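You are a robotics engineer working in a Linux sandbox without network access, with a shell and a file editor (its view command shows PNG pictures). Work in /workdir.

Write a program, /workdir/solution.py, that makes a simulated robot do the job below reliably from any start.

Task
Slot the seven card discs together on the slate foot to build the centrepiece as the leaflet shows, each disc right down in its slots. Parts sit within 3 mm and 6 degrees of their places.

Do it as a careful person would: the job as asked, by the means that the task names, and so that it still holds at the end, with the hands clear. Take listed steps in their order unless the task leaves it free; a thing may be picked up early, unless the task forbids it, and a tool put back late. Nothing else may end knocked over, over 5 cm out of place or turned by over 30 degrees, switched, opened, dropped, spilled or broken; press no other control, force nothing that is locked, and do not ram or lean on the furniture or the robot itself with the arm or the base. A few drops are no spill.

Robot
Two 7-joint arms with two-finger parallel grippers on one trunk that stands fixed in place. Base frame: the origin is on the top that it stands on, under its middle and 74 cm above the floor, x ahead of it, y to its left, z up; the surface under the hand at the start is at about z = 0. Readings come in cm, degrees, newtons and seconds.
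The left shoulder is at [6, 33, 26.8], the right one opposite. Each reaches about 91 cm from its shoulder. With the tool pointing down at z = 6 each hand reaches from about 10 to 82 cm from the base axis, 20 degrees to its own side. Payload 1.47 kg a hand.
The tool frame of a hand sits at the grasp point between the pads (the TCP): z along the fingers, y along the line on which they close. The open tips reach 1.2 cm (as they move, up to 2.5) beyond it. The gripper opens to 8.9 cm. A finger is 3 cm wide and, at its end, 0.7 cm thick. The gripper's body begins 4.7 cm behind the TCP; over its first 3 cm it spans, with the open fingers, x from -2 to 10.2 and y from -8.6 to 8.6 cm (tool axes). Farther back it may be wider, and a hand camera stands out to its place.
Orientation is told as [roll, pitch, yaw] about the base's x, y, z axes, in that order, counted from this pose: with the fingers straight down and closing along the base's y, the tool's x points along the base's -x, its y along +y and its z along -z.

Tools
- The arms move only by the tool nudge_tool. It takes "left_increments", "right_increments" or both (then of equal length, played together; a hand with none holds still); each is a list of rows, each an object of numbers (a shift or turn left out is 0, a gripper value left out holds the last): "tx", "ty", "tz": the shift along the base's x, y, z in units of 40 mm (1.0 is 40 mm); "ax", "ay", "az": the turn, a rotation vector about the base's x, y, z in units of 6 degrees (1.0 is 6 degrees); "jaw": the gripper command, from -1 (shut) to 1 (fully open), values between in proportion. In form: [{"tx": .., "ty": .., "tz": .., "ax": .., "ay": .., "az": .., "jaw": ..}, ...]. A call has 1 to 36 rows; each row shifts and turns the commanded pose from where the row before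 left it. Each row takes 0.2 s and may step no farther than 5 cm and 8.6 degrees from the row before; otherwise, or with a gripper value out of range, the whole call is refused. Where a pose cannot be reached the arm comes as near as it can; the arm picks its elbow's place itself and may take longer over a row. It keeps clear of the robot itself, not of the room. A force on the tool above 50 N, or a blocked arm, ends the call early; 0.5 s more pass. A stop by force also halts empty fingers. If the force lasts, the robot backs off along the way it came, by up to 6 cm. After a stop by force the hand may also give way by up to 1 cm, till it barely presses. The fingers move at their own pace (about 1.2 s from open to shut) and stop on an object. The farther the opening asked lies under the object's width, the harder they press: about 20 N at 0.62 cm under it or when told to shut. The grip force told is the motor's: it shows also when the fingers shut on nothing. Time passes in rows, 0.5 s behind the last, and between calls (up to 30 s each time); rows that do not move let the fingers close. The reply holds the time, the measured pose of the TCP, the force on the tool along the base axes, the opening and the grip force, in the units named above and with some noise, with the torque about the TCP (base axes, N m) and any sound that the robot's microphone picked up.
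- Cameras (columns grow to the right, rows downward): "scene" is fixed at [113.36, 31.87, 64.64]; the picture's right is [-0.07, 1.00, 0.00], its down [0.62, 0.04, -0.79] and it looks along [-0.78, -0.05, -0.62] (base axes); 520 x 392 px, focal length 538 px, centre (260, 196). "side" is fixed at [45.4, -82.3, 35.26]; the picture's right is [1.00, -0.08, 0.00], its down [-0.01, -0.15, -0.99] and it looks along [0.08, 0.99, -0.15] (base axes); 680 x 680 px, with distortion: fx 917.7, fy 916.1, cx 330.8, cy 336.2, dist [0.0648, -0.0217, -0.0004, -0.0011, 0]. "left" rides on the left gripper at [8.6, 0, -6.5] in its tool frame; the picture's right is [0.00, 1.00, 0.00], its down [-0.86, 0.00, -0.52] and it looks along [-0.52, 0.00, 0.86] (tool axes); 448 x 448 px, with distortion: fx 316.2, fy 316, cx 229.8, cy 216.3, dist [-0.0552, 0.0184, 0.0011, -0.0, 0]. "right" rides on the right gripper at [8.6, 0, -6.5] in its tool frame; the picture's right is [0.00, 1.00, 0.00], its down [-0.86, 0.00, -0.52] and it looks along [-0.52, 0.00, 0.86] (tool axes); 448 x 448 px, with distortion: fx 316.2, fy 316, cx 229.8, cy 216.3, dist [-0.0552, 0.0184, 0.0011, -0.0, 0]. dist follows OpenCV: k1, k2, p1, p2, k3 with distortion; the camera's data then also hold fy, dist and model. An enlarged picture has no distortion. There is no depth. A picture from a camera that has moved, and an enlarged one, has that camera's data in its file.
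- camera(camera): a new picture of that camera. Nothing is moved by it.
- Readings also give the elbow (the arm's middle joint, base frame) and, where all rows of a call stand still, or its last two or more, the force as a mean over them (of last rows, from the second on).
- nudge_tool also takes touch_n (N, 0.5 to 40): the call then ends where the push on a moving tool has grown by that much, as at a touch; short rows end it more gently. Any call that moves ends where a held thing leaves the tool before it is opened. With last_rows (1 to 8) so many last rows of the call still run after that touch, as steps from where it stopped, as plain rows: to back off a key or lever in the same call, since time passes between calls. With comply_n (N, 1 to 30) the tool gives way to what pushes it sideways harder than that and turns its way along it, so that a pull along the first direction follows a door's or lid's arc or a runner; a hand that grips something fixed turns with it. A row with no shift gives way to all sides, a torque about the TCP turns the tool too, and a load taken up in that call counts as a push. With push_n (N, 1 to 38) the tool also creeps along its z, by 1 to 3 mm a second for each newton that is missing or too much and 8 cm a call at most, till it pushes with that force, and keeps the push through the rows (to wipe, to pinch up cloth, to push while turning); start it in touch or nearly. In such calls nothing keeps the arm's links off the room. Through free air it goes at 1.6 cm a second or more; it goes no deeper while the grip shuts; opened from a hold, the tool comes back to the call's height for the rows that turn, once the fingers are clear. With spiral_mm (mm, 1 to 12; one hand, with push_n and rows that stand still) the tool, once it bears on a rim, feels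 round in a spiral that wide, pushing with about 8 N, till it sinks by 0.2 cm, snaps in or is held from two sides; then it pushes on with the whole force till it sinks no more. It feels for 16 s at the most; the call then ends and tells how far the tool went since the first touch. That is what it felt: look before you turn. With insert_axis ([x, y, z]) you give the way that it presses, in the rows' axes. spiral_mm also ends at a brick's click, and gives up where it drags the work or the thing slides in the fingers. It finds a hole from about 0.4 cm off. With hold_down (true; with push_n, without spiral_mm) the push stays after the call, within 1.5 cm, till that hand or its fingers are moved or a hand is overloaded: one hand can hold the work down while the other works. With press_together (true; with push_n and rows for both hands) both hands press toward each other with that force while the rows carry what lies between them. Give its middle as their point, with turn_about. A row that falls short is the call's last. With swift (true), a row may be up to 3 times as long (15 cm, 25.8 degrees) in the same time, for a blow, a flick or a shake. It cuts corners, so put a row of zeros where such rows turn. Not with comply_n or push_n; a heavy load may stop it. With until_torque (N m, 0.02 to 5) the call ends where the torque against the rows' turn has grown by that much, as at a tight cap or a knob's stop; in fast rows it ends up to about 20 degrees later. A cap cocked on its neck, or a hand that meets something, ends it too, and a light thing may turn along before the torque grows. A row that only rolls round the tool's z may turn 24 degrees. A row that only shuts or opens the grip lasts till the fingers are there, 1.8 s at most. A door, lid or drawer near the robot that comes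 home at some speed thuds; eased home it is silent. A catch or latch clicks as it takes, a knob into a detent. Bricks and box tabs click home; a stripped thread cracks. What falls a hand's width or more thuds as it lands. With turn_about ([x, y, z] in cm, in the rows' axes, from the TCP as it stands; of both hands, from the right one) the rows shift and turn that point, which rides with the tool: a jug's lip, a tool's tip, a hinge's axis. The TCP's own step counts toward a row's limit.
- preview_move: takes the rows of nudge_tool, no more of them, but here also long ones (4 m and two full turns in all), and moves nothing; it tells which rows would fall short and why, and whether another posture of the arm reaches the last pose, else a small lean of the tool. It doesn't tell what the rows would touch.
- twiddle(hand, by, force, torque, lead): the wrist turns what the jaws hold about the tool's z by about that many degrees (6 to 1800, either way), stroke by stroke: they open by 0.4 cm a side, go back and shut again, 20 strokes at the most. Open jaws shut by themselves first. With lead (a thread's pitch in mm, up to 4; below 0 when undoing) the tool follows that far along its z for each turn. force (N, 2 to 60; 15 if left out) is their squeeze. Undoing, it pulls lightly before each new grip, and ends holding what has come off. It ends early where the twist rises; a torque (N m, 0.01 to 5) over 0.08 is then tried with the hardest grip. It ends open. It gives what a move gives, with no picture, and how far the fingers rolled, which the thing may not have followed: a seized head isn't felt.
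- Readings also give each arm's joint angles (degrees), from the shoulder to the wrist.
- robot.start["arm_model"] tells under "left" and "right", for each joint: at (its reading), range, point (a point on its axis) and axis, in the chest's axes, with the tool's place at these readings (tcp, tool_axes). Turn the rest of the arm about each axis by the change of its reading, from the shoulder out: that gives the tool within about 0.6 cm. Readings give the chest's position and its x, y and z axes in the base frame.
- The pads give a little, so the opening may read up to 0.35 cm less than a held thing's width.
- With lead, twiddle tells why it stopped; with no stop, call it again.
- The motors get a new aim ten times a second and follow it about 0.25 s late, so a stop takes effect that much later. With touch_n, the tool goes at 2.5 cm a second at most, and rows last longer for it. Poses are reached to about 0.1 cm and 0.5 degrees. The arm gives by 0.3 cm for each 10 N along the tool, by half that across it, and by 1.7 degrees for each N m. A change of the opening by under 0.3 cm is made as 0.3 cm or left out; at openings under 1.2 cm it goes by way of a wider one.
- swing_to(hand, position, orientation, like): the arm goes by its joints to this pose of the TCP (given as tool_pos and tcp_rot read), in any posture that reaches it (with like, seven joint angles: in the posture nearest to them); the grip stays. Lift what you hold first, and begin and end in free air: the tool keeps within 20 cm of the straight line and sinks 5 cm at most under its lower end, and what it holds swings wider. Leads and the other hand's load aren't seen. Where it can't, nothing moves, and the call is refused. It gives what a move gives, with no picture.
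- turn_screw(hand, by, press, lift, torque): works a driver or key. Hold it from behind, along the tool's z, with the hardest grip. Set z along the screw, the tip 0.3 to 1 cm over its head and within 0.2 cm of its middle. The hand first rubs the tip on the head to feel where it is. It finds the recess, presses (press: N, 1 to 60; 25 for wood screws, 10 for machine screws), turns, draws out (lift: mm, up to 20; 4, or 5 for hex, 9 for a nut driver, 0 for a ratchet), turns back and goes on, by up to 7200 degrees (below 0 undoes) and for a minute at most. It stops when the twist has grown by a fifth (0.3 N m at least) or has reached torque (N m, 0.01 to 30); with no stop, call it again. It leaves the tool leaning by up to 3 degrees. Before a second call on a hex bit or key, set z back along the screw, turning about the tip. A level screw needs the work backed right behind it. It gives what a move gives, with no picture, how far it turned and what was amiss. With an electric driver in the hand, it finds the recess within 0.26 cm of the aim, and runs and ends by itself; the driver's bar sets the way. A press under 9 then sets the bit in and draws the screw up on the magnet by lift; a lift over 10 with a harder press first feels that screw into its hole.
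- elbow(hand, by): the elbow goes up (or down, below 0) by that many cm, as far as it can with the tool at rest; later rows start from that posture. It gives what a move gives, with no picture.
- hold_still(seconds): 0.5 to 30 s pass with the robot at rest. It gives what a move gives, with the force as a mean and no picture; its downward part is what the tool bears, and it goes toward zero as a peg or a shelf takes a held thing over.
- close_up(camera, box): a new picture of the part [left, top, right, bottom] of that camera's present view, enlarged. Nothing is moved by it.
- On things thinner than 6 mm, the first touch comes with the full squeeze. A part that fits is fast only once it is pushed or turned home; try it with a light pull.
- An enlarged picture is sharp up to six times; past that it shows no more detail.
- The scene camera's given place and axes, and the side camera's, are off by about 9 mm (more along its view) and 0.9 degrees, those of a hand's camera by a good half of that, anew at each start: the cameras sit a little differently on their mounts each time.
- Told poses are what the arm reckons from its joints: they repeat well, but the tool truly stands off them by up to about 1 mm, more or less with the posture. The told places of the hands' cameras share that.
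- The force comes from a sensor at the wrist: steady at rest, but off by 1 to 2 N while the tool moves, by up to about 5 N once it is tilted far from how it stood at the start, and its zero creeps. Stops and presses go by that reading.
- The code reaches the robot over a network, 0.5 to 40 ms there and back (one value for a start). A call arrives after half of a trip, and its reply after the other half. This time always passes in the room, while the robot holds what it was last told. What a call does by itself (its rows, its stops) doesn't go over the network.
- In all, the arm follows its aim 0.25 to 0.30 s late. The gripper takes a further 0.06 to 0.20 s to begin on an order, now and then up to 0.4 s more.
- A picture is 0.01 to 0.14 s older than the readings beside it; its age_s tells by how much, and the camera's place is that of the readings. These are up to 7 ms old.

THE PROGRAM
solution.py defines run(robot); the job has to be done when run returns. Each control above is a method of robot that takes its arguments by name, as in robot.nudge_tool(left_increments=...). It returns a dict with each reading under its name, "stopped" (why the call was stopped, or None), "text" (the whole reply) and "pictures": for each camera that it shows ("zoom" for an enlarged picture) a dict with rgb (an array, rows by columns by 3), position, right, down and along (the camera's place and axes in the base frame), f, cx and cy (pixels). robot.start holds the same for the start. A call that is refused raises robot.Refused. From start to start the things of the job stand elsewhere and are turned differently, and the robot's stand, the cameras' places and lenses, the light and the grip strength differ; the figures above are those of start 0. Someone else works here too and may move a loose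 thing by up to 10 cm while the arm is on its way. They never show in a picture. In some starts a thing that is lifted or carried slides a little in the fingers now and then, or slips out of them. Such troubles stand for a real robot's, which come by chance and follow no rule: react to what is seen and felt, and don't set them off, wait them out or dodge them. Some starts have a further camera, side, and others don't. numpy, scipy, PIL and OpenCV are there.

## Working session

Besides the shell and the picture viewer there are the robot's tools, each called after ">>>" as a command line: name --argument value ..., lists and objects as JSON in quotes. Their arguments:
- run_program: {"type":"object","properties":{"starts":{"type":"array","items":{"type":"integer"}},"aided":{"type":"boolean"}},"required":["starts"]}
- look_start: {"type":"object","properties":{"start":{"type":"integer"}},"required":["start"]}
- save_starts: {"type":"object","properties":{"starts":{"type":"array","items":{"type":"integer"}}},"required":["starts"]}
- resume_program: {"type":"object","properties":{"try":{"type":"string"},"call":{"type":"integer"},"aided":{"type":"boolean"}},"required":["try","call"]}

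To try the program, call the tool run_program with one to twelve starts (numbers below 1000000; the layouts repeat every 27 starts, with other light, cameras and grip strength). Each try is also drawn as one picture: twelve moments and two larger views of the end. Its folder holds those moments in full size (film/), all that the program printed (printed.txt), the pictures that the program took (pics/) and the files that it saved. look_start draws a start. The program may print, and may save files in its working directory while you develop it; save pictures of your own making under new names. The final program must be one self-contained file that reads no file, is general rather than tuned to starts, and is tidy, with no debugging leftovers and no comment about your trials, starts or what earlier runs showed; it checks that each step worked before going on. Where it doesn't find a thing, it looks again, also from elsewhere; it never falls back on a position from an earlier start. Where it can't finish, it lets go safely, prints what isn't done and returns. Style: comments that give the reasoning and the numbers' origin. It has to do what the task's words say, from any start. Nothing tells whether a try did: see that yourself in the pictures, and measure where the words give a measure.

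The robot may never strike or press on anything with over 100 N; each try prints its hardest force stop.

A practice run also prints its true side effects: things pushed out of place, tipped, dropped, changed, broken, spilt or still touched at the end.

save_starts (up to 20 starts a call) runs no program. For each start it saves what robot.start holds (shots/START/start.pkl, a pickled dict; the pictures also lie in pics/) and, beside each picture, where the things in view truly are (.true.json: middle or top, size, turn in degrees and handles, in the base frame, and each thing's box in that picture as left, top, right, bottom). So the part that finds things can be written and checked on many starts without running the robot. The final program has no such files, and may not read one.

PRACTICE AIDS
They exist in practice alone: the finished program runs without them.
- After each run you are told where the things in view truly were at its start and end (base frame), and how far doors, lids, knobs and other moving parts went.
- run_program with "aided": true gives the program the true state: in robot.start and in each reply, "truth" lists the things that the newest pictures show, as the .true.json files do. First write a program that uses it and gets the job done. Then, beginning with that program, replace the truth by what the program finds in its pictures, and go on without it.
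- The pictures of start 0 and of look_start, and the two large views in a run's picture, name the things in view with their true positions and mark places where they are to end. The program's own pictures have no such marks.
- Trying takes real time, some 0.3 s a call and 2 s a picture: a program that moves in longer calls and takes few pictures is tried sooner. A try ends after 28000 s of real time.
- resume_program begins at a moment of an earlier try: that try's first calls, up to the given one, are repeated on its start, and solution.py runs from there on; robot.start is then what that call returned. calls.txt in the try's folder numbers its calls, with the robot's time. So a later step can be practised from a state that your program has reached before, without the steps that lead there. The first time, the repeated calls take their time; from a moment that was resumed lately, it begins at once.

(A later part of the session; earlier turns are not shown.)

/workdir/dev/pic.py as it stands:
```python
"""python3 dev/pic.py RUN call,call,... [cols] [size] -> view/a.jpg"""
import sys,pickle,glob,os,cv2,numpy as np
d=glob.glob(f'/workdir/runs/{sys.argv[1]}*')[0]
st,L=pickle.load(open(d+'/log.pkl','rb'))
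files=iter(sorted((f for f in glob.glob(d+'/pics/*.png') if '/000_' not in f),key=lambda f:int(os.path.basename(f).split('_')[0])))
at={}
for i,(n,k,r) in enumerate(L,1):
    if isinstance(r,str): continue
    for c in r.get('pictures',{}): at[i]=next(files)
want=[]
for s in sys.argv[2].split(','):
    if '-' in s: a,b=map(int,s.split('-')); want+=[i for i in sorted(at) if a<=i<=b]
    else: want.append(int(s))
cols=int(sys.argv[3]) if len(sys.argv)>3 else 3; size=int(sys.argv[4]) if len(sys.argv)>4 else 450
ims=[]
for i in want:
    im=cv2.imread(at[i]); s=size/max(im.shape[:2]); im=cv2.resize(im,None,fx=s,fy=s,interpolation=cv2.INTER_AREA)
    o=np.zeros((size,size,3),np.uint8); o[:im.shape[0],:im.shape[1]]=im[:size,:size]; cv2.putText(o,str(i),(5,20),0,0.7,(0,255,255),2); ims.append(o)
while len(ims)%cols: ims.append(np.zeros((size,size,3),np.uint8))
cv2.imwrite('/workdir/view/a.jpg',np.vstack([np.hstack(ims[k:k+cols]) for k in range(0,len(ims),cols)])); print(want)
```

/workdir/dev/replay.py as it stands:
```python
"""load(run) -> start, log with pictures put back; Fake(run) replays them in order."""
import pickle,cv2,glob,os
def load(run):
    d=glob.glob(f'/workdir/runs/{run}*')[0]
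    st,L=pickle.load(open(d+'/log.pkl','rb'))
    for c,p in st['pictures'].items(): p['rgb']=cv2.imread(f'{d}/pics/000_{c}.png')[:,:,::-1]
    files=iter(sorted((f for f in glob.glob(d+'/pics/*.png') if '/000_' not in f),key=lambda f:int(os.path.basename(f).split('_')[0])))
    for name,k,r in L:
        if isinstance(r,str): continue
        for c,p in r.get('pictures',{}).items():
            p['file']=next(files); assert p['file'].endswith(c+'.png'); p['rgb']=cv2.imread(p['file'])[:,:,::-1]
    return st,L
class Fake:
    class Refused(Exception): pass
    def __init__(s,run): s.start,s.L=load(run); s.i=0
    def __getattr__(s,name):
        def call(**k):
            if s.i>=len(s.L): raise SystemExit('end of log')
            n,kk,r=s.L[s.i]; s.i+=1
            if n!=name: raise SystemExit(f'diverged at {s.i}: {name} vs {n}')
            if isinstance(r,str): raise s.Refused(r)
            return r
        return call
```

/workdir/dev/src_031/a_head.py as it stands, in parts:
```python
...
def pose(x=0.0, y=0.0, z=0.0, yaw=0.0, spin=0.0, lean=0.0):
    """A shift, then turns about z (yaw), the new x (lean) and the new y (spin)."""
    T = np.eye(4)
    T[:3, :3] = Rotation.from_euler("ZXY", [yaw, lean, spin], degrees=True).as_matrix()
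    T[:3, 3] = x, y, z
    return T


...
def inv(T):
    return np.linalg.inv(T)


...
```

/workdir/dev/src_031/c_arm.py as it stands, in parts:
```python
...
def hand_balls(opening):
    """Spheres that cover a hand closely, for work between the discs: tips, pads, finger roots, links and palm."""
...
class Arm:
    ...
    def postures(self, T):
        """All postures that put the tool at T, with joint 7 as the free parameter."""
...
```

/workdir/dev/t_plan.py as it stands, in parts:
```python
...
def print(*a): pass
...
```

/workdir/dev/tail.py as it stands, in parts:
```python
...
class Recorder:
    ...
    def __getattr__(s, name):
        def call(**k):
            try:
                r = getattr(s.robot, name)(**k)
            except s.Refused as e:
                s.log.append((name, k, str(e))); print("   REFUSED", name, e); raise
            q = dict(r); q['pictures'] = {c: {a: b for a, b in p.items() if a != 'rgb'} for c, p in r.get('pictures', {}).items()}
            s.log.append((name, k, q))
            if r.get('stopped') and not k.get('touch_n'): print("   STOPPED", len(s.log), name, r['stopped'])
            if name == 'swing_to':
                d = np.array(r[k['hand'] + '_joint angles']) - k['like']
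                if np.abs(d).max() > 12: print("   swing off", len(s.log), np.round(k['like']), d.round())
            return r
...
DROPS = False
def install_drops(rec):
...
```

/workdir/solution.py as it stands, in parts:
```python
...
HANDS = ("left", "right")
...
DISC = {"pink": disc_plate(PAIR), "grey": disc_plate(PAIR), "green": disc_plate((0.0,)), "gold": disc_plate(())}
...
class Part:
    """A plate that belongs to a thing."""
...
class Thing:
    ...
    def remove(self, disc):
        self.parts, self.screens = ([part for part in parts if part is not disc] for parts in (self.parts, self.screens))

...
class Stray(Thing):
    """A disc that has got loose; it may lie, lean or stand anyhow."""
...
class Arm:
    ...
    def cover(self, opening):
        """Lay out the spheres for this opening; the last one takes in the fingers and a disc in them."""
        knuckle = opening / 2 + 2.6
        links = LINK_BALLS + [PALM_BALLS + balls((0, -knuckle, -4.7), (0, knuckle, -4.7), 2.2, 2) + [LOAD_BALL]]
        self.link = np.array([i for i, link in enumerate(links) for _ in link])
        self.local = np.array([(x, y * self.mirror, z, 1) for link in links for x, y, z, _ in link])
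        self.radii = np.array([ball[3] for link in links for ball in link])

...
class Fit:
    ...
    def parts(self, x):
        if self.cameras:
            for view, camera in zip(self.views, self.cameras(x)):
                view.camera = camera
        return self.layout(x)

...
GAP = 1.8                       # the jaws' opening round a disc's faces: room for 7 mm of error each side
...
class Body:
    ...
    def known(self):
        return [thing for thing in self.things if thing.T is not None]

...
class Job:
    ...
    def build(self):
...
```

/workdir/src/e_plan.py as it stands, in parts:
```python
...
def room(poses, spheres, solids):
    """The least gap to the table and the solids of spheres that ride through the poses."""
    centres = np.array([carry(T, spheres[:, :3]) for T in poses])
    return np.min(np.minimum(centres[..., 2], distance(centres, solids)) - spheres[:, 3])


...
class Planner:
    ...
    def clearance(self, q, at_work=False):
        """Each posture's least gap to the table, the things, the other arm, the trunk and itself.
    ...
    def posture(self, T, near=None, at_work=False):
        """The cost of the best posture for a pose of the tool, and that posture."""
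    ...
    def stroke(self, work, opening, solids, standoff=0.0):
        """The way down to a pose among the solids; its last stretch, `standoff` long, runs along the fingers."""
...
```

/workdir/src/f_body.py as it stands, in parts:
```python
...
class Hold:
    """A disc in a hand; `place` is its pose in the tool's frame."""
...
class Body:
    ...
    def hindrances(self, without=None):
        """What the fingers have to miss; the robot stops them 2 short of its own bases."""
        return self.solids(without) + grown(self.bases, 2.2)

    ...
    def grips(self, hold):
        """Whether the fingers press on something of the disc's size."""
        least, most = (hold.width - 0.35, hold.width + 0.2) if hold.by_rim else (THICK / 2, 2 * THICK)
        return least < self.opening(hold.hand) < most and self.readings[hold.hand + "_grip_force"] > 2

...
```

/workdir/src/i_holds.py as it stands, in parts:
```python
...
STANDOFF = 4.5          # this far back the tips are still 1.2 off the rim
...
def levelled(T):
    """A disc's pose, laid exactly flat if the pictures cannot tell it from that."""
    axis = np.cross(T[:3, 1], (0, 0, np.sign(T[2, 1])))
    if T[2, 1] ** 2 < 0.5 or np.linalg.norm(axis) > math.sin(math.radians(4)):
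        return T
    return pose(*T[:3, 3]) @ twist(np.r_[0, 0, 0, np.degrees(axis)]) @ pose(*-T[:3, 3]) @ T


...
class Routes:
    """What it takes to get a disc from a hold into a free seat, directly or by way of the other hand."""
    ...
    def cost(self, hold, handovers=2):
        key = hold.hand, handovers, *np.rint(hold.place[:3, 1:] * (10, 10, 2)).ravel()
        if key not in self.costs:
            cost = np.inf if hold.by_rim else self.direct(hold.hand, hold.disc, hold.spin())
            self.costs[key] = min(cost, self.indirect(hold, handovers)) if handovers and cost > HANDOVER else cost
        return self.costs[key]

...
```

```bash
cd /workdir && for s in 19 13 16; do echo "== $s"; grep -n "DEV\|Setback\|drag\|prop\|stray" runs/032_start$s/full.txt | cut -c1-190 | awk '!(/can be taken hold/ && n++>1)' | grep -v "DEV at" | tail -22; tail -12 runs/032_start$s/printed.txt | cut -c1-200 | grep -v Setback; done
```

```text
== 19
33:DEV drop rack
75:DEV drop tower
76:Setback: a pink disc has slipped out of the fingers
85:[34] stray [ 21.71 -26.03   5.58] [ 81. 180.   0.] support [0.89, 0.93] 437 (array([-0.99,  0.16,  0.  ]), 0.78)
100:DEV drop tower
119:Setback: a grey disc is not right down in its slots
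128:[51] stray [ 23.39 -24.     9.57] [ -8.5 170.7  -4.1] support [0.91, 0.87] 530 (array([ 0.15,  0.99, -0.07]), 0.81)
162:DEV drop rack
163:Setback: a grey disc has slipped out of the fingers
172:[68] stray [ 31.93 -49.77   1.21] [123.3 170.1  72.3] support [0.96, 0.92] 670 (array([-0.25, -0.17,  0.95]), 0.92)
203:DEV drop swing
204:Setback: a green disc has slipped out of the fingers
213:[87] stray [ 38.32 -33.55   0.17] [114.6  53.8  89.8] support [0.9, 0.95] 638 (array([-0., -0.,  1.]), 0.83)
215:prop 17.6 right [ 38.32 -33.55   2.15] [ 31.32 -30.28   3.25] 3
242:DEV drop rack
243:Setback: a green disc has slipped out of the fingers
252:[105] stray [  5.   -23.83   3.91] [-23.7  -7.8  48.8] support [0.94, 0.97] 638 (array([0.26, 0.6 , 0.75]), 0.91)
254:drag 96.8 left [  3.75 -22.06   8.  ] [ 9.66 -2.59 -0.  ]
255:Setback: a green disc was drawn out
264:[109] stray [  5.13 -23.87   3.76] [-24.   -7.5  49.9] support [0.94, 0.96] 597 (array([0.26, 0.59, 0.76]), 0.85)
266:Setback: no green disc can be taken hold of
269:Setback: no green disc can be taken hold of
DEV at call 515 718.6
DEV at call 515 718.6
DEV at call 515 718.6
DEV at call 515 718.6
DEV at call 515 718.6
Not done: these discs are not in their slots: green, gold
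calls 515 cpu 180
== 13
42:DEV drop tower
43:Setback: a pink disc has slipped out of the fingers
52:[18] stray [18.5  -4.38  1.71] [-162.5  123.5   63.9] support [0.88, 1.0] 595 (array([ 0.13, -0.42,  0.9 ]), 0.96)
84:DEV drop swing
85:Setback: a pink disc has slipped out of the fingers
94:[39] stray [17.76 11.71  1.12] [-163.9  151.1   74.5] support [1.0, 0.96] 654 (array([ 0.07, -0.26,  0.96]), 0.92)
120:DEV drop rack
148:DEV drop tower
149:Setback: a grey disc has slipped out of the fingers
158:[70] stray [10.04 -1.8   1.4 ] [127.6  66.   67. ] support [0.99, 0.91] 636 (array([-0.31, -0.24,  0.92]), 0.96)
160:Setback: no grey disc can be taken hold of
163:Setback: no grey disc can be taken hold of
DEV at call 309 451.6
DEV at call 309 451.6
DEV at call 309 451.6
DEV at call 309 451.6
DEV at call 309 451.6
Not done: these discs are not in their slots: grey, green, green, gold
calls 309 cpu 101
== 16
33:DEV drop rack
34:Setback: a pink disc has slipped out of the fingers
43:[14] stray [57.59 48.44  1.21] [43.5  7.8 72.6] support [0.98, 0.8] 591 (array([-0.21,  0.22,  0.95]), 0.85)
74:DEV drop swing
75:Setback: a pink disc has slipped out of the fingers
84:[32] stray [47.84 29.41  5.73] [162.6 -23.5  15.8] support [0.71, 0.78] 638 (array([-0.29, -0.92,  0.27]), 0.74)
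86:Setback: no pink disc can be taken hold of
89:Setback: no pink disc can be taken hold of
DEV at call 159 234.4
DEV at call 159 234.4
DEV at call 159 234.4
DEV at call 159 234.4
DEV at call 159 234.4
Not done: these discs are not in their slots: pink, grey, grey, green, green, gold
calls 159 cpu 33
```

```bash
cd /workdir && python3 dev/pic.py 032_start19 505-515 3 480 && cp view/a.jpg view/a19.jpg; python3 dev/pic.py 032_start13 298-309 3 480 && cp view/a.jpg view/a13.jpg; python3 dev/pic.py 032_start16 148-159 3 480 && cp view/a.jpg view/a16.jpg; python3 -c "
import cv2,numpy as np
ims=[cv2.imread(f'view/a{s}.jpg')[:480] for s in (19,13,16)]
cv2.imwrite('view/a.jpg',np.vstack(ims))"
```

```text
[509, 512, 515]
[302, 306, 309]
[153, 156, 159]
```

View /workdir/view/a.jpg

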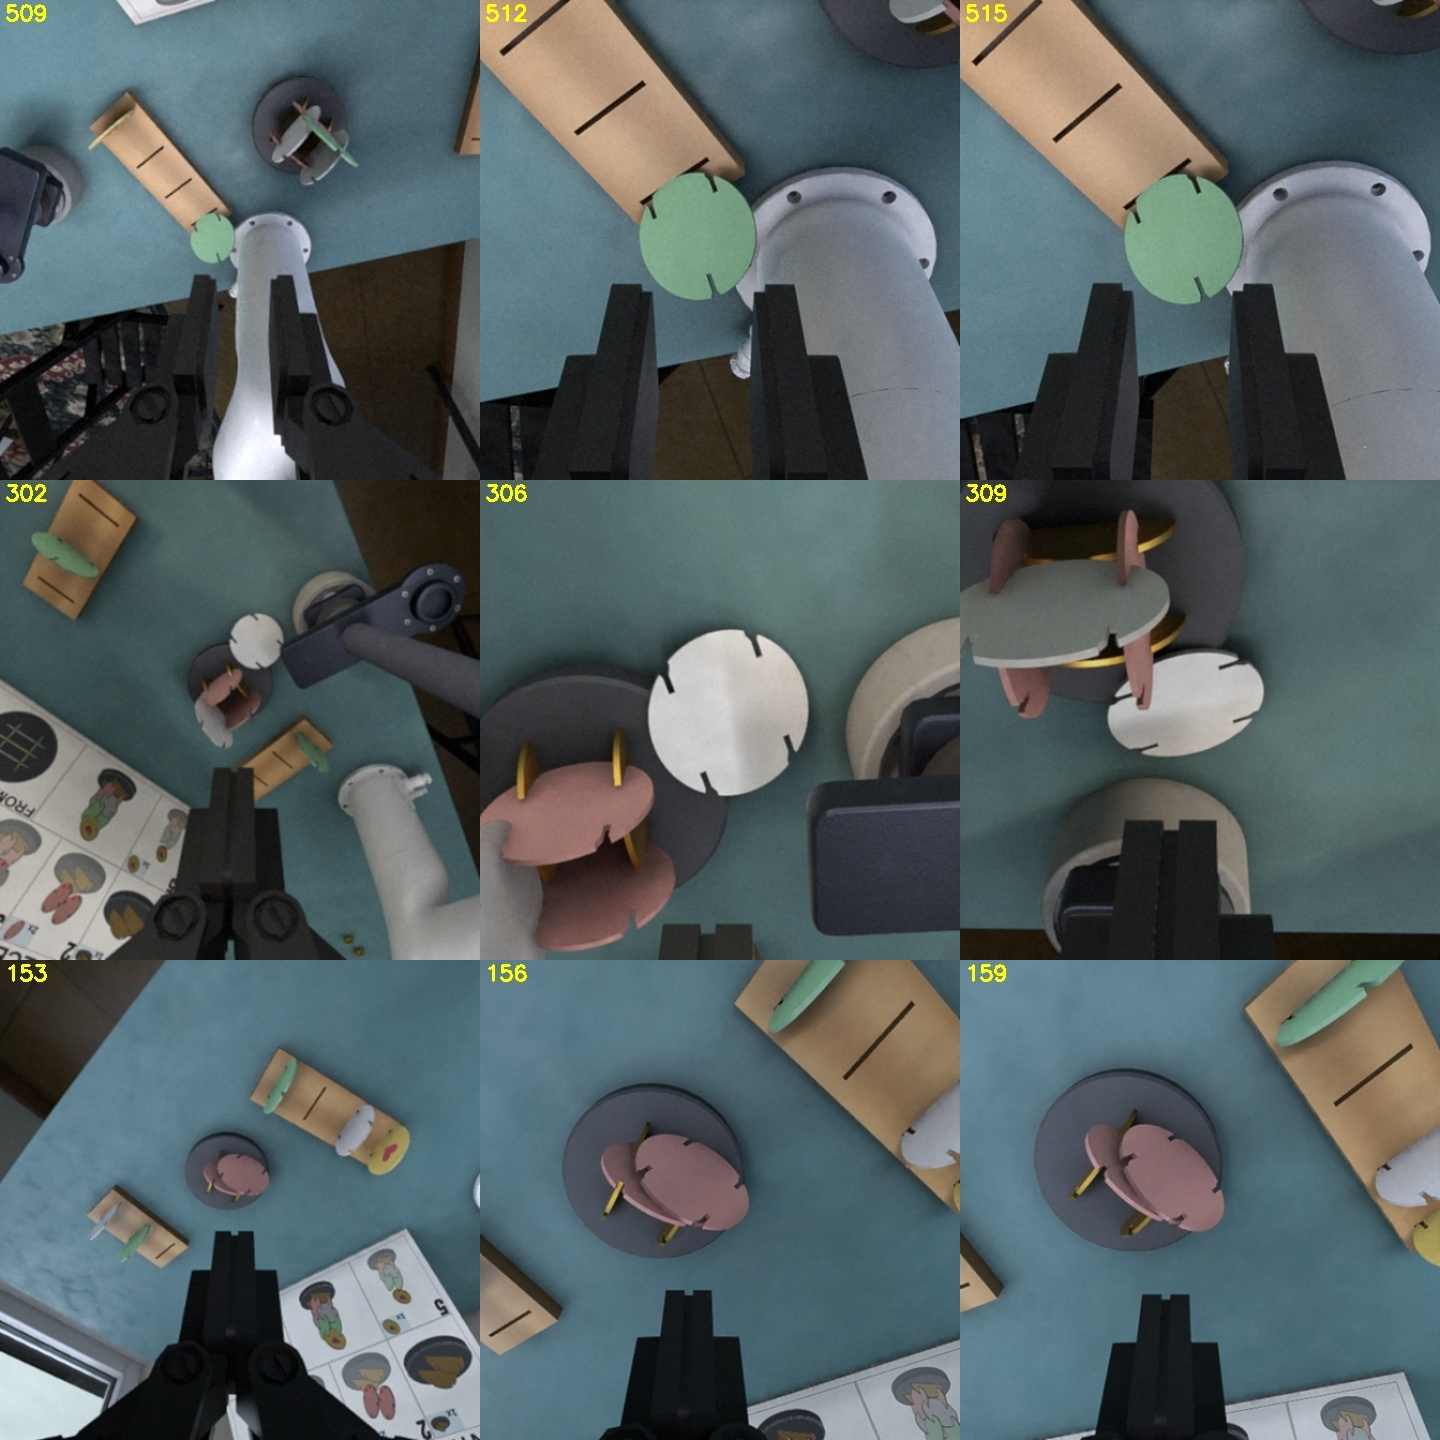

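```bash
cd /workdir && cat dev/t_collect.py; cat dev/t_wall.py | head -40; cat dev/ed.py; cat dev/ck.py
```

```text
"""python3 dev/t_collect.py RUN [lastcall]: pickle the inputs of all loose_fit calls"""
import glob,sys,os
code=open(glob.glob(f'/workdir/runs/{sys.argv[1]}*/solution.py')[0]).read()
exec(compile(code,'sol','exec')); exec(open('/workdir/dev/replay.py').read())
fake=Fake(sys.argv[1])
if len(sys.argv)>2: fake.L=fake.L[:int(sys.argv[2])]
rec=Recorder(fake)
if DROPS: install_drops(rec)
names={id(p):k for k,p in {**DISC,'fin':FIN,'slate':SLATE,'finger':FINGER}.items()}
def pack(plates): return [(names.get(id(p)) or (p.low,p.high),T) for p,T in plates]
cases=[]; _lf=loose_fit
def loose_fit(plate,T,views,others=()):
    found,fit=_lf(plate,T,views,others)
    cases.append(dict(call=fake.i,plate=names[id(plate)],T=T,others=pack(others),found=found,support=fit.support(),least=fit.least_support(),
       views=[dict(rgb=v.rgb,f=v.f,centre=v.centre,camera=v.camera.copy(),in_front=pack(v.in_front),open=v.open) for v in views]))
    return found,fit
_print=lambda *a:None
try: Job(rec).build()
except BaseException as e: sys.stdout.write(repr(e)[:100]+'\n')
pickle.dump(cases,open(f'/workdir/view/loose_{sys.argv[1]}.pkl','wb')); sys.stdout.write(f'{sys.argv[1]} {len(cases)} cases, to call {fake.i} of {len(fake.L)}\n')
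"""python3 dev/t_wall.py RUN call[,call] hand : plan view of the free area and the arm at those calls"""
import glob,sys,os
code=open(glob.glob(f'/workdir/runs/{sys.argv[1]}*/solution.py')[0]).read()
exec(compile(code,'sol','exec')); exec(open('/workdir/dev/replay.py').read())
fake=Fake(sys.argv[1]); calls=[int(c) for c in sys.argv[2].split(',')]; hand=sys.argv[3]
rec=Recorder(fake)
if DROPS: install_drops(rec)
job=Job(rec); body=job.body; _call=Body.call
def call(self,control,**k):
    try: return _call(self,control,**k)
    finally:
        if fake.i in calls:
            p=self.planner(hand); q=self.joints(hand); arm=self.arms[hand]
            c=arm.centres(q)[0]; o=outside(c,p.area)+arm.radii; i=o.argmax()
            e=p.area.equations[(c[i,:2]@p.area.equations[:,:2].T+p.area.equations[:,2]).argmax()]
            ot=outside(c,ConvexHull(self.table))+arm.radii
            _print(fake.i,'overhang',o.max().round(1),'link',arm.link[i],c[i],'side',e,'beyond table',ot[i].round(1),'leaflet yaw',angles(job.leaflet.T)[0].round(1))
            n=job.leaflet.T[:2,1]; _print('   along leaflet y: arm',(c[:,:2]@n+arm.radii).max().round(1),'table',(self.table@n).max().round(1),'free',(self.free@n).max().round(1),'leaflet',(job.leaflet.T[:2,3]@n).round(1))
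            im=np.full((700,700,3),255,np.uint8); px=lambda P:np.rint(np.c_[350-3*np.asarray(P)[...,1].ravel(),420-3*np.asarray(P)[...,0].ravel()]).astype(np.int32)
            cv2.fillPoly(im,[px(hull(self.table))],(200,200,120)); cv2.polylines(im,[px(p.area.points[p.area.vertices])],True,(0,150,0),2); cv2.polylines(im,[px(self.free)],True,(200,0,200),1)
            for t in self.known(): cv2.polylines(im,[px(hull(corners(t.solids())[:,:2]))],True,(0,0,0),1)
            for h in HANDS:
                for s in self.spheres(h): cv2.circle(im,tuple(px(s[None])[0].tolist()),int(3*s[3]),(0,0,255) if h==hand else (150,150,150),1)
            cv2.putText(im,f'{sys.argv[1]} {fake.i}',(5,20),0,0.7,(0,0,0),2); cv2.imwrite(f'/workdir/view/wall_{sys.argv[1]}_{fake.i}.png',im)
            if fake.i==calls[-1]: raise SystemExit
Body.call=call
job.build()
def sub(f,a,b):
    f='/workdir/src/'+f; s=open(f).read(); assert s.count(a)==1,(f,a,s.count(a)); open(f,'w').write(s.replace(a,b))
"""python3 dev/ck.py RUN : unusual lines in the replies, and the least margin to the table's outline"""
import sys,pickle,glob,re,numpy as np
for d in sorted(x for p in sys.argv[1:] for x in glob.glob(f'/workdir/runs/{p}*')):
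    st,L=pickle.load(open(d+'/log.pkl','rb')); out=[]; F=0; ref=0
    for i,(n,k,r) in enumerate(L):
        if isinstance(r,str): ref+=1; continue
        for line in r['text'].split('\n'):
            if re.search('leant|blocked|would meet|sound|thud|heard|left the tool|force',line) and not re.match(r'\w+_(ft_force|grip_force)',line) and 'mean' not in line and 'as much as was asked' not in line: out.append((i+1,line[:130]))
        for h in ('left','right'):
            if h+'_ft_force' in r: F=max(F,np.linalg.norm(r[h+'_ft_force']))
    print('##',d[14:],'calls',len(L),'refused',ref,'max force',round(F,1))
    for o in out[:12]: print('   ',*o)
```

```bash
cd /workdir && mkdir -p snaps && cat > dev/t_snap.py <<'EOF'
"""python3 dev/t_snap.py RUN : pickle the program's world at each fetch of a loose disc -> snaps/"""
import glob,sys,os
code=open(glob.glob(f'/workdir/runs/{sys.argv[1]}*/solution.py')[0]).read()
exec(compile(code,'sol','exec')); exec(open('/workdir/dev/replay.py').read())
fake=Fake(sys.argv[1]); rec=Recorder(fake)
if DROPS: install_drops(rec)
_fetch=Job.fetch; seen=set()
def fetch(self):
    b=self.body
    if any(isinstance(t,Stray) for t in b.known()) and fake.i not in seen:
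        seen.add(fake.i)
        snap=dict(run=sys.argv[1],call=fake.i,readings={k:v for k,v in b.readings.items() if k not in('pictures','truth')},table=b.table,errors=b.camera_errors,
          things=[(type(t).__name__,t.name,t.T,[(d.colour,d.place) for d in t.discs()]) for t in b.things])
        pickle.dump(snap,open(f'/workdir/snaps/{sys.argv[1]}_{fake.i:04d}.pkl','wb'))
    return _fetch(self)
Job.fetch=fetch
_print=lambda *a:None
try: Job(rec).build()
except BaseException as e: sys.stdout.write(repr(e)[:100]+'\n')
sys.stdout.write(f'{sys.argv[1]} {len(seen)} snaps, to call {fake.i} of {len(fake.L)}\n')
EOF
cat > dev/snap.py <<'EOF'
"""restore(file) -> Job in that state, with the present source"""
import glob,sys,os
for f in sorted(glob.glob('/workdir/src/*.py'))+['/workdir/dev/tail.py']: exec(compile(open(f).read(),f,'exec'))
class Still:
    class Refused(Exception): pass
def restore(file):
    s=pickle.load(open(file,'rb')); d=glob.glob(f"/workdir/runs/{s['run']}*")[0]
    st,_=pickle.load(open(d+'/log.pkl','rb'))
    for c,p in st['pictures'].items(): p['rgb']=cv2.imread(f'{d}/pics/000_{c}.png')[:,:,::-1]
    r=Still(); r.start=st; job=Job(r); b=job.body; b.readings.update(s['readings']); b.table=s['table']; b.camera_errors=s['errors']; job.lost=[]
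    for h in HANDS: b.arms[h].cover(GAP)
    for kind,name,T,discs in s['things']:
        if kind=='Stray':
            t=Stray(Part(DISC[discs[0][0]],None,discs[0][0]),T[:3,3] if T is not None else None,T); t.parts[0].place=discs[0][1]; b.things.append(t); continue
        t=next(t for t in b.things if t.name==name); t.T=T
        for x in t.discs(): t.remove(x)
        t.parts+=[Part(DISC[c],p,c) for c,p in discs]
    return job
EOF
grep -l "stray" runs/0[23]*/full.txt | xargs -n1 dirname | xargs -n1 basename | tr '\n' ' '; python3 -c "import mujoco" ; python3 -c "import pybullet"; python3 -c "import numba"
(python3 dev/t_snap.py 032_start19; python3 dev/t_snap.py 032_start16) & (python3 dev/t_snap.py 032_start13; python3 dev/t_snap.py 032_start10); wait
```

```text
020_start3 021_start7 022_start13 022_start23 025_start23 026_start18 026_start24 026_start4 028_start19 028_start25 028_start6 030_start20 031_start13 031_start19 031_start25 031_start6 032_start10 032_start13 032_start16 032_start19 032_start13 3 snaps, to call 309 of 309
032_start19 6 snaps, to call 515 of 515
032_start16 2 snaps, to call 159 of 159
032_start10 17 snaps, to call 875 of 875Traceback (most recent call last):
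  File "<string>", line 1, in <module>
    import pybullet
ModuleNotFoundError: No module named 'pybullet'
Traceback (most recent call last):
  File "<string>", line 1, in <module>
    import numba
ModuleNotFoundError: No module named 'numba'
```

```bash
cd /workdir && ls snaps | tr '\n' ' '; echo; python3 -c "import mujoco; print('mujoco', mujoco.__version__)"; grep -n "DEV drop\|Setback\|drag\|^prop\|stray\|choose\|pinch\|=====" runs/032_start10/full.txt | cut -c1-170 | tail -90
```

```text
032_start10_0089.pkl 032_start10_0106.pkl 032_start10_0123.pkl 032_start10_0143.pkl 032_start10_0240.pkl 032_start10_0376.pkl 032_start10_0469.pkl 032_start10_0561.pkl 032_start10_0618.pkl 032_start10_0644.pkl 032_start10_0673.pkl 032_start10_0701.pkl 032_start10_0717.pkl 032_start10_0736.pkl 032_start10_0783.pkl 032_start10_0809.pkl 032_start10_0826.pkl 032_start13_0080.pkl 032_start13_0177.pkl 032_start13_0309.pkl 032_start16_0063.pkl 032_start16_0159.pkl 032_start19_0230.pkl 032_start19_0311.pkl 032_start19_0395.pkl 032_start19_0413.pkl 032_start19_0497.pkl 032_start19_0515.pkl 
mujoco 3.10.0
37:choose 18.4 rack for 3 left  tilt 0 route 3.3
49:Setback: a pink disc has slipped out of the fingers
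58:[20] stray [66.26 46.49  1.77] [ 179.9 -163.9   89.7] support [0.95, 0.79] 630 (array([-0., -0.,  1.]), 0.85)
59:===== pink 119.9
60:drag 32.4 left [68.19 47.01  5.32] [-9.66 -2.59 -0.  ]
61:Setback: a pink disc was drawn out
70:[24] stray [61.86 45.13  1.31] [109.2  86.4  70.2] support [0.87, 0.9] 633 (array([-0.32, -0.11,  0.94]), 0.84)
71:===== pink 153.3
72:drag 5.8 left [63.1  46.53  5.46] [-7.07 -7.07 -0.  ]
73:Setback: a pink disc was drawn out
82:[28] stray [60.76 43.7   1.07] [110.9  85.6  74.3] support [0.83, 0.83] 656 (array([-0.25, -0.1 ,  0.96]), 0.78)
83:===== pink 187.4
84:choose 119.4 loose pink disc left rim tilt 3 route 88.3
92:Setback: the left hand cannot work there
94:===== pink 212.9
95:choose 160.7 loose pink disc left rim tilt 15 route 109.4
112:DEV drop tower
113:Setback: a pink disc has slipped out of the fingers
123:[48] stray [51.69 26.82  5.66] [156.6   0.1  -0.2] support [0.87, 0.82] 525 (array([-0.4 , -0.92, -0.  ]), 0.73)
126:===== pink 320.5
127:choose 15.6 rack for 4 left  tilt 0 route 5.1
132:DEV drop swing
133:Setback: a pink disc has slipped out of the fingers
142:[56] stray [46.95 20.88  2.31] [-32.1 172.6 -50.9] support [0.92, 0.95] 679 (array([ 0.34,  0.53, -0.78]), 0.92)
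143:===== pink 360.1
144:choose 88.8 loose pink disc right rim tilt 24 route 55.1
163:===== grey 434.6
164:choose 6.5 rack for 3 left  tilt 0 route 3.5
175:DEV drop tower
176:Setback: a grey disc has slipped out of the fingers
185:[76] stray [28.01 36.64  7.65] [153.4  55.3  26.5] support [0.34, 0.14] 409 (array([-0.4 , -0.8 ,  0.45]), 0.23)
189:[78] stray [28.43 36.11  8.53] [-27.6 129.1 -29.3] support [0.28, 0.14, 0.19] 649 (array([ 0.4 ,  0.77, -0.49]), 0.21)
193:[80] stray [27.5  36.66  6.25] [154.7  99.   18.4] support [0.13, 0.19, 0.21] 813 (array([-0.41, -0.86,  0.32]), 0.21)
203:[85] stray [52.76 24.15  9.26] [66.6 -0.  -0.1] support [0.89, 0.9] 529 (array([-0.92,  0.4 , -0.  ]), 0.88)
206:===== grey 527.0
207:choose 23.5 rack for 4 right  tilt 15 route 13.5
213:Setback: a grey disc has slipped out of the fingers
222:[93] stray [26.46 17.47  3.38] [-135.4  156.9   58.7] support [0.91, 1.0] 513 (array([ 0.36, -0.37,  0.85]), 0.94)
223:===== grey 566.7
224:choose 79.9 loose grey disc right rim tilt 4 route 54.4
227:DEV drop rack
258:Setback: a grey disc is not right down in its slots
267:[109] stray [49.15 26.05 10.33] [66.3 35.2  0. ] support [0.93, 0.83] 607 (array([-0.92,  0.4 ,  0.  ]), 0.83)
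268:===== grey 693.0
269:choose 25.1 loose grey disc left  tilt 35 route 5.3
281:===== green 729.6
282:choose 6.7 rack for 3 left  tilt 0 route 3.6
287:DEV drop rack
304:===== green 776.8
305:choose 8.5 rack for 4 left  tilt 0 route 4.5
311:DEV drop swing
312:Setback: a green disc has slipped out of the fingers
322:[135] stray [46.3  16.64  3.51] [-179.8    6.7    0. ] support [0.94, 0.89] 610 (array([ 0., -1.,  0.]), 0.82)
323:===== green 814.5
324:choose 11.2 loose green disc left  tilt 7 route 4.5
336:===== gold 851.9
337:choose 18.9 rack for 4 right  tilt 15 route 8.7
342:DEV drop swing
343:Setback: a gold disc has slipped out of the fingers
352:[149] stray [37.97 23.84  0.15] [ 74.9 -15.2  89.7] support [0.96, 0.92] 571 (array([-0.01,  0.  ,  1.  ]), 0.83)
353:===== gold 893.9
354:prop 10.3 right [37.97 23.84  2.15] [33.07 20.61  3.11] 3
358:Setback: a gold disc has slipped out of the fingers
367:[155] stray [34.03 21.27  0.14] [50.2 12.7 89.7] support [0.97, 0.92] 564 (array([-0.,  0.,  1.]), 0.84)
368:===== gold 932.0
369:prop 8.9 right [34.03 21.27  2.15] [33.07 20.61  3.11] 3
373:Setback: a gold disc has slipped out of the fingers
382:[161] stray [33.98 21.41  0.15] [ 74.1 -11.3  89.7] support [0.96, 0.92] 567 (array([-0.,  0.,  1.]), 0.84)
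383:===== gold 971.7
384:prop 8.7 right [33.98 21.41  2.15] [33.07 20.61  3.11] 3
388:Setback: a gold disc has slipped out of the fingers
397:[167] stray [33.59 21.52  0.17] [120.4 -59.9  89.7] support [0.87, 0.97] 535 (array([-0., -0.,  1.]), 0.8)
398:===== gold 1009.8
399:prop 7.8 right [33.59 21.52  2.15] [33.07 20.61  3.11] 3
403:   pinch 6.64 0.3
404:Setback: the fingers did not close on the gold disc
406:===== gold 1033.5
407:prop 15.2 left [33.6  21.53  2.15] [33.07 20.61  3.11] 3
410:===== gold 1058.2
411:choose 108.1 loose gold disc left rim tilt 2 route 77.4
422:Setback: a gold disc has slipped out of the fingers
433:[179] stray [19.13  7.18  0.09] [-9.2 42.  89.7] support [0.95, 0.8] 578 (array([0.  , 0.01, 1.  ]), 0.82)
434:===== gold 1125.9
435:prop 13.2 right [19.13  7.18  2.15] [24.35 12.21  3.11] 3
438:Setback: a gold disc has slipped out of the fingers
448:[185] stray [19.15  7.1   0.16] [-164.2 -163.    89.6] support [0.85, 0.82] 536 (array([ 0.  , -0.01,  1.  ]), 0.83)
449:===== gold 1162.2
450:prop 13.5 right [19.15  7.1   2.15] [24.35 12.21  3.11] 3
453:===== gold 1186.8
454:choose 105.8 loose gold disc right rim tilt 3 route 79.3
```

```bash
cd /workdir && cat > dev/t_why.py <<'EOF'
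exec(open('/workdir/dev/snap.py').read())
from collections import Counter
for f in sys.argv[1:]:
    job=restore(f); b=job.body; stray=[t for t in b.things if isinstance(t,Stray)][0]; disc=stray.parts[0]
    T=levelled(stray.T@disc.place); routes=Routes(b,job.tower)
    _print('##',f,T[:3,3],T[:3,1])
    for name,solids in (('things only',b.solids(disc)),('with bases',b.hindrances(disc))):
        g=list(grips(T,solids)); _print(name,'grips',len(g),'rim',sum(abs(p[1,1])<.5 for _,p in g))
    why=Counter()
    for (pen,place),hand in itertools.product(g,HANDS):
        hold=Hold(hand,disc,place); work=T@inv(place); pl=routes.planners[hand]
        near=work@pose(z=-STANDOFF); path=[work,work@pose(z=-STANDOFF/2)]+[pose(z=r)@near for r in (0,1.5,3,5,7,10,13)]
        gap=room(path,hand_balls(hold.opening),solids)
        q=pl.arm.postures(work)
        if gap<0.12: why['fingers',hand]+=1
        elif not len(q): why['reach',hand]+=1
        elif pl.posture(work,at_work=True)[0]==np.inf: why['posture',hand,round(pl.clearance(q,True).max())]+=1
        elif pl.stroke(work,hold.opening,solids,STANDOFF).cost==np.inf: why['far',hand]+=1
        else: why['ok',hand,routes.cost(hold)<np.inf]+=1
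    _print(dict(why))
EOF
python3 dev/t_why.py snaps/032_start19_0515.pkl snaps/032_start13_0309.pkl snaps/032_start16_0159.pkl
```

```text
## snaps/032_start19_0515.pkl [  5.13 -23.87   3.76] [0.26 0.59 0.76]
things only grips 92 rim 56
with bases grips 0 rim 0
{}
## snaps/032_start13_0309.pkl [10.04 -1.8   1.4 ] [-0.31 -0.24  0.92]
things only grips 8 rim 8
with bases grips 0 rim 0
{}
## snaps/032_start16_0159.pkl [47.84 29.41  5.73] [-0.29 -0.92  0.27]
things only grips 0 rim 0
with bases grips 0 rim 0
{}
```

```bash
cd /workdir && cat dev/calls.py; grep -n "DEV at" runs/032_start10/full.txt | tr '\n' ';' | cut -c1-900; echo; python3 dev/calls.py 032_start10 626 633; python3 dev/calls.py 032_start10 653 661;  python3 dev/calls.py 032_start10 681 689; python3 dev/calls.py 032_start10 710 717;  python3 dev/calls.py 032_start10 728 736
```

```text
"""python3 dev/calls.py RUN from to"""
import sys,pickle,glob,numpy as np
np.set_printoptions(precision=2,suppress=True,linewidth=200,legacy='1.25')
st,L=pickle.load(open(glob.glob(f'/workdir/runs/{sys.argv[1]}*')[0]+'/log.pkl','rb'))
a,b=int(sys.argv[2]),int(sys.argv[3])
for i,(n,k,r) in enumerate(L,1):
    if not a<=i<=b: continue
    if isinstance(r,str): print(i,n,'REFUSED',r[:200]); continue
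    h=k.get('hand') or ('left' if 'left_increments' in k else 'right' if 'right_increments' in k else k.get('camera'))
    s=f"{i} {r.get('time')} {n} {h or ''} "
    if n=='swing_to': s+=f"-> {np.array(k['position'])} like {np.round(k['like'])} "
    if n=='nudge_tool':
        rows=k[h+'_increments']; s+=f"d{np.array([4*sum(x.get(c,0) for x in rows) for c in ('tx','ty','tz')])} jaw{rows[0].get('jaw','')} "[:60]
    if h in('left','right') and h+'_tool_pos' in r: s+=f"at {r[h+'_tool_pos']} {r[h+'_tcp_rot']} w{r[h+'_gripper_width']} g{r[h+'_grip_force']} F{r[h+'_ft_force']} "
    if n=='swing_to': s+=str(np.round(r[h+'_joint angles']))
    print(s,(r.get('stopped') or '')[:90], r.get('heard') or '')
31:DEV at call 40 56.5;50:DEV at call 77 104.6;62:DEV at call 97 143.2;74:DEV at call 114 176.4;93:DEV at call 143 212.9;114:DEV at call 199 304.8;134:DEV at call 230 348.1;177:DEV at call 309 469.0;214:DEV at call 364 550.4;259:DEV at call 460 681.7;313:DEV at call 552 802.0;344:DEV at call 607 879.4;359:DEV at call 631 914.9;374:DEV at call 660 954.1;389:DEV at call 688 992.5;405:DEV at call 716 1032.2;423:DEV at call 773 1113.2;439:DEV at call 796 1144.3;

626 None close_up right   
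627 909.4 nudge_tool right d[-0.03  0.01 -4.54] jaw at [37.94, 23.86, 2.1] [0.0, 0.0, -136.4] w7.72 g0.2 F[0.6, 0.0, 0.2]   
628 910.8 nudge_tool right d[ 0.    0.   -0.95] jaw at [37.97, 23.87, 1.68] [0.0, 0.0, -136.4] w7.75 g0.0 F[0.5, -0.2, 0.5]  stopped in row 4 (right hand): the force on the tool changed by as much as was asked; the  
629 912.1 nudge_tool right d[0 0 0] jaw0.5056179775280898 at [37.98, 23.9, 1.96] [0.0, 0.2, -136.4] w7.0 g17.2 F[0.8, 0.5, 3.2]   
630 913.6 nudge_tool right d[0.  0.  0.3] jaw at [37.95, 23.85, 1.96] [0.0, 0.0, -136.4] w7.0 g16.6 F[0.6, -0.3, 0.4]   
631 914.9 nudge_tool right d[-3.51 -1.92  1.15] jaw at [34.38, 21.94, 2.99] [-0.1, -17.1, -136.0] w6.64 g0.1 F[0.4, 0.0, 0.5]  stopped in row 3 (right hand): the held thing left the tool; the commanded pose is now the 
632 916.2 nudge_tool right d[0. 0. 8.] jaw at [34.42, 21.96, 11.03] [-0.1, -17.0, -136.0] w6.64 g0.1 F[0.2, 0.0, 0.3]   
633 918.4 swing_to right -> [17.32  9.24 42.46] like [75. -5.  0. 90.  0. 95.  0.] at [17.33, 9.26, 42.5] [-0.2, 0.2, -105.0] w6.64 g0.0 F[0.6, 0.0, 0.2] [71. -5.  3. 90.  0. 95. -0.]  
653 945.8 hold_still    
654 None close_up right   
655 948.1 nudge_tool right d[ 0.01 -0.03 -4.42] jaw at [34.0, 21.17, 2.15] [0.2, -0.1, -136.1] w7.65 g0.0 F[0.7, -0.2, 0.3]   
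656 949.2 nudge_tool right d[0.01 0.07 0.  ] jaw at [33.98, 21.31, 2.16] [0.2, -0.1, -136.1] w7.65 g0.1 F[0.5, -0.2, 0.3]   
657 950.8 nudge_tool right d[ 0.   -0.   -0.96] jaw at [34.0, 21.35, 1.73] [0.2, -0.1, -136.1] w7.65 g0.6 F[0.8, -0.3, 0.5]  stopped in row 5 (right hand): the force on the tool changed by as much as was asked; the  
658 952.1 nudge_tool right d[0 0 0] jaw0.5056179775280898 at [34.03, 21.42, 1.95] [0.0, 0.1, -136.5] w6.96 g17.1 F[0.2, -0.4, 3.6]   
659 952.8 nudge_tool right d[0.  0.  0.3] jaw at [34.06, 21.3, 1.99] [0.0, 0.0, -136.6] w6.96 g16.3 F[0.7, -0.2, 0.1]   
660 954.1 nudge_tool right d[0.38 0.63 1.12] jaw at [34.34, 22.0, 3.09] [0.0, -17.5, -135.6] w6.72 g0.6 F[0.3, -0.1, 0.1]  stopped in row 3 (right hand): the held thing left the tool; the commanded pose is now the 
661 955.4 nudge_tool right d[0. 0. 8.] jaw at [34.34, 21.97, 11.1] [0.0, -17.4, -135.7] w6.72 g0.1 F[0.1, 0.3, -0.1]   
681 984.2 hold_still    
682 None close_up right   
683 986.6 nudge_tool right d[-0.05 -0.03 -4.59] jaw at [33.93, 21.46, 2.0] [0.1, 0.0, -136.3] w7.72 g0.0 F[0.7, -0.1, 0.3]   
684 987.7 nudge_tool right d[ 0.03 -0.03  0.08] jaw at [33.96, 21.43, 2.13] [0.0, 0.0, -136.3] w7.72 g0.0 F[0.6, -0.3, 0.2]   
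685 989.3 nudge_tool right d[ 0.    0.   -0.95] jaw at [33.98, 21.43, 1.7] [0.0, 0.0, -136.3] w7.72 g0.1 F[0.6, -0.2, 0.8]  stopped in row 5 (right hand): the force on the tool changed by as much as was asked; the  
686 990.6 nudge_tool right d[0 0 0] jaw0.5056179775280898 at [34.04, 21.44, 1.93] [0.0, 0.2, -136.3] w6.96 g17.0 F[1.1, -0.2, 3.3]   
687 991.3 nudge_tool right d[0.  0.  0.3] jaw at [33.94, 21.42, 1.93] [0.0, 0.1, -136.3] w6.96 g16.4 F[1.0, -0.1, 0.6]   
688 992.5 nudge_tool right d[0.5  0.51 1.18] jaw at [34.47, 21.89, 3.21] [0.1, -17.5, -136.2] w6.72 g0.2 F[0.4, 0.0, 0.2]  stopped in row 3 (right hand): the held thing left the tool; the commanded pose is now the 
689 993.8 nudge_tool right d[0. 0. 8.] jaw at [34.45, 21.87, 11.22] [0.1, -17.5, -136.2] w6.77 g0.1 F[0.3, -0.2, 0.0]   
710 None close_up right   
711 1025.8 nudge_tool right d[-0.   -0.01 -4.55] jaw at [33.56, 21.6, 2.09] [0.0, 0.1, -135.9] w7.65 g0.0 F[1.0, -0.4, 0.6]   
712 1026.9 nudge_tool right d[ 0.02 -0.05  0.02] jaw at [33.62, 21.51, 2.1] [0.0, 0.2, -135.9] w7.65 g0.1 F[0.7, -0.2, 0.5]   
713 1028.3 nudge_tool right d[ 0.    0.   -0.93] jaw at [33.6, 21.53, 1.7] [0.0, 0.2, -135.9] w7.65 g0.3 F[0.8, 0.1, 0.6]  stopped in row 4 (right hand): the force on the tool changed by as much as was asked; the  
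714 1030.3 nudge_tool right d[0 0 0] jaw0.5056179775280898 at [33.61, 21.73, 2.17] [0.0, 0.3, -135.8] w6.64 g0.1 F[0.2, 0.0, 2.1]  stopped in row 1 (right hand): the held thing left the tool; the commanded pose is now the 
715 1031.3 hold_still    
716 1032.2 nudge_tool right d[0 0 0] jaw0.7303370786516854 at [33.65, 21.69, 2.06] [0.0, 0.2, -135.8] w7.65 g0.0 F[0.8, -0.1, 0.4]   
717 1033.5 nudge_tool right d[0. 0. 9.] jaw at [33.62, 21.66, 11.09] [0.0, 0.2, -135.8] w7.65 g0.0 F[0.8, -0.1, 0.4]   
728 1049.3 nudge_tool left d[ 0.04 -0.05 -4.54] jaw at [33.92, 21.37, 2.09] [0.3, -0.2, -137.1] w7.72 g0.0 F[0.7, 0.8, -0.6]   
729 1050.5 nudge_tool left d[-0.03 -0.01  0.05] jaw at [33.9, 21.38, 2.21] [0.3, -0.2, -137.1] w7.72 g0.2 F[0.3, 0.7, -0.7]   
730 1052.0 nudge_tool left d[ 0.   -0.01 -0.95] jaw at [33.94, 21.35, 1.67] [0.2, -0.1, -137.1] w7.72 g0.3 F[0.4, 0.8, 0.7]  stopped in row 5 (left hand): the force on the tool changed by as much as was asked; the c 
731 1053.3 nudge_tool left d[0 0 0] jaw0.5056179775280898 at [34.0, 21.3, 1.92] [0.0, -0.1, -137.0] w7.0 g16.9 F[0.0, 2.1, 4.4]   
732 1054.0 nudge_tool left d[0.  0.  0.3] jaw at [33.9, 21.28, 1.92] [0.0, -0.2, -137.0] w7.0 g16.3 F[0.1, 1.0, 0.0]   
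733 1055.1 nudge_tool left d[0.54 0.65 1.19] jaw at [34.46, 21.96, 3.18] [-0.1, -17.5, -136.0] w7.0 g16.7 F[0.5, 0.8, -0.6]   
734 1055.8 nudge_tool left d[-1.39 -1.35 -0.07] jaw at [33.02, 20.72, 3.06] [0.2, -17.0, -136.1] w7.0 g16.4 F[0.8, 0.8, -0.7]   
735 1056.9 nudge_tool left d[0 0 0] jaw0.7303370786516854 at [33.04, 20.7, 3.06] [0.2, -17.0, -136.1] w7.65 g0.1 F[0.5, 0.8, -0.9]   
736 1058.2 nudge_tool left d[0. 0. 9.] jaw at [33.03, 20.66, 12.11] [0.2, -16.9, -136.0] w7.65 g0.1 F[0.4, 1.0, -1.0]   
```

```bash
cd /workdir && cat > dev/t_nat.py <<'EOF'
import sys,pickle,glob,os,numpy as np
n=0;m=0
for d in sorted(glob.glob('/workdir/runs/0[123]*')):
    if not os.path.exists(d+'/log.pkl'): continue
    forced='DROPS = \'' in open(d+'/solution.py').read() or 'DROPS = True' in open(d+'/solution.py').read()
    try: st,L=pickle.load(open(d+'/log.pkl','rb'))
    except Exception: continue
    out=[];last={}
    for i,(name,k,r) in enumerate(L,1):
        if isinstance(r,str): continue
        h=k.get('hand') or ('left' if 'left_increments' in k else 'right' if 'right_increments' in k else None)
        if h and name=='nudge_tool' and k[h+'_increments'][0].get('jaw') is not None: last[h]=(r['time'],r[h+'_gripper_width'])
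        if r.get('stopped') and 'left the tool' in r['stopped'] and h in last and last[h][1]<1 and k.get(h+'_increments',[{}])[0].get('jaw') is None:
            out.append(f"{i}:{name[:5]} +{r['time']-last[h][0]:.1f}s z{r[h+'_tool_pos'][2]:.0f}")
    if not forced and len(L)>150: n+=1; m+=bool(out)
    if out: print(d[14:],'forced' if forced else '',*out,sep=' | ')
print(n,m)
EOF
python3 dev/t_nat.py; grep -il "buckl\|spoil\|broken" runs/*/printed.txt
```

```text
010_start3 |  | 232:swing +7.5s z30
010_start7 |  | 89:nudge +2.6s z17
020_start3 |  | 117:nudge +2.6s z16
021_start7 |  | 283:nudge +2.6s z12
022_start13 |  | 238:nudge +3.3s z12
022_start23 |  | 85:nudge +2.7s z16
026_start4 |  | 124:nudge +2.5s z16 | 151:nudge +2.6s z16 | 182:nudge +2.6s z16
028_start25 | forced | 155:nudge +2.5s z16
030_start20 |  | 291:nudge +2.5s z12
031_start19 | forced | 130:nudge +0.9s z17
031_start25 | forced | 252:nudge +1.7s z13
032_start10 | forced | 77:nudge +2.6s z16 | 364:nudge +1.2s z14 | 773:swing +11.9s z31
26 6
```

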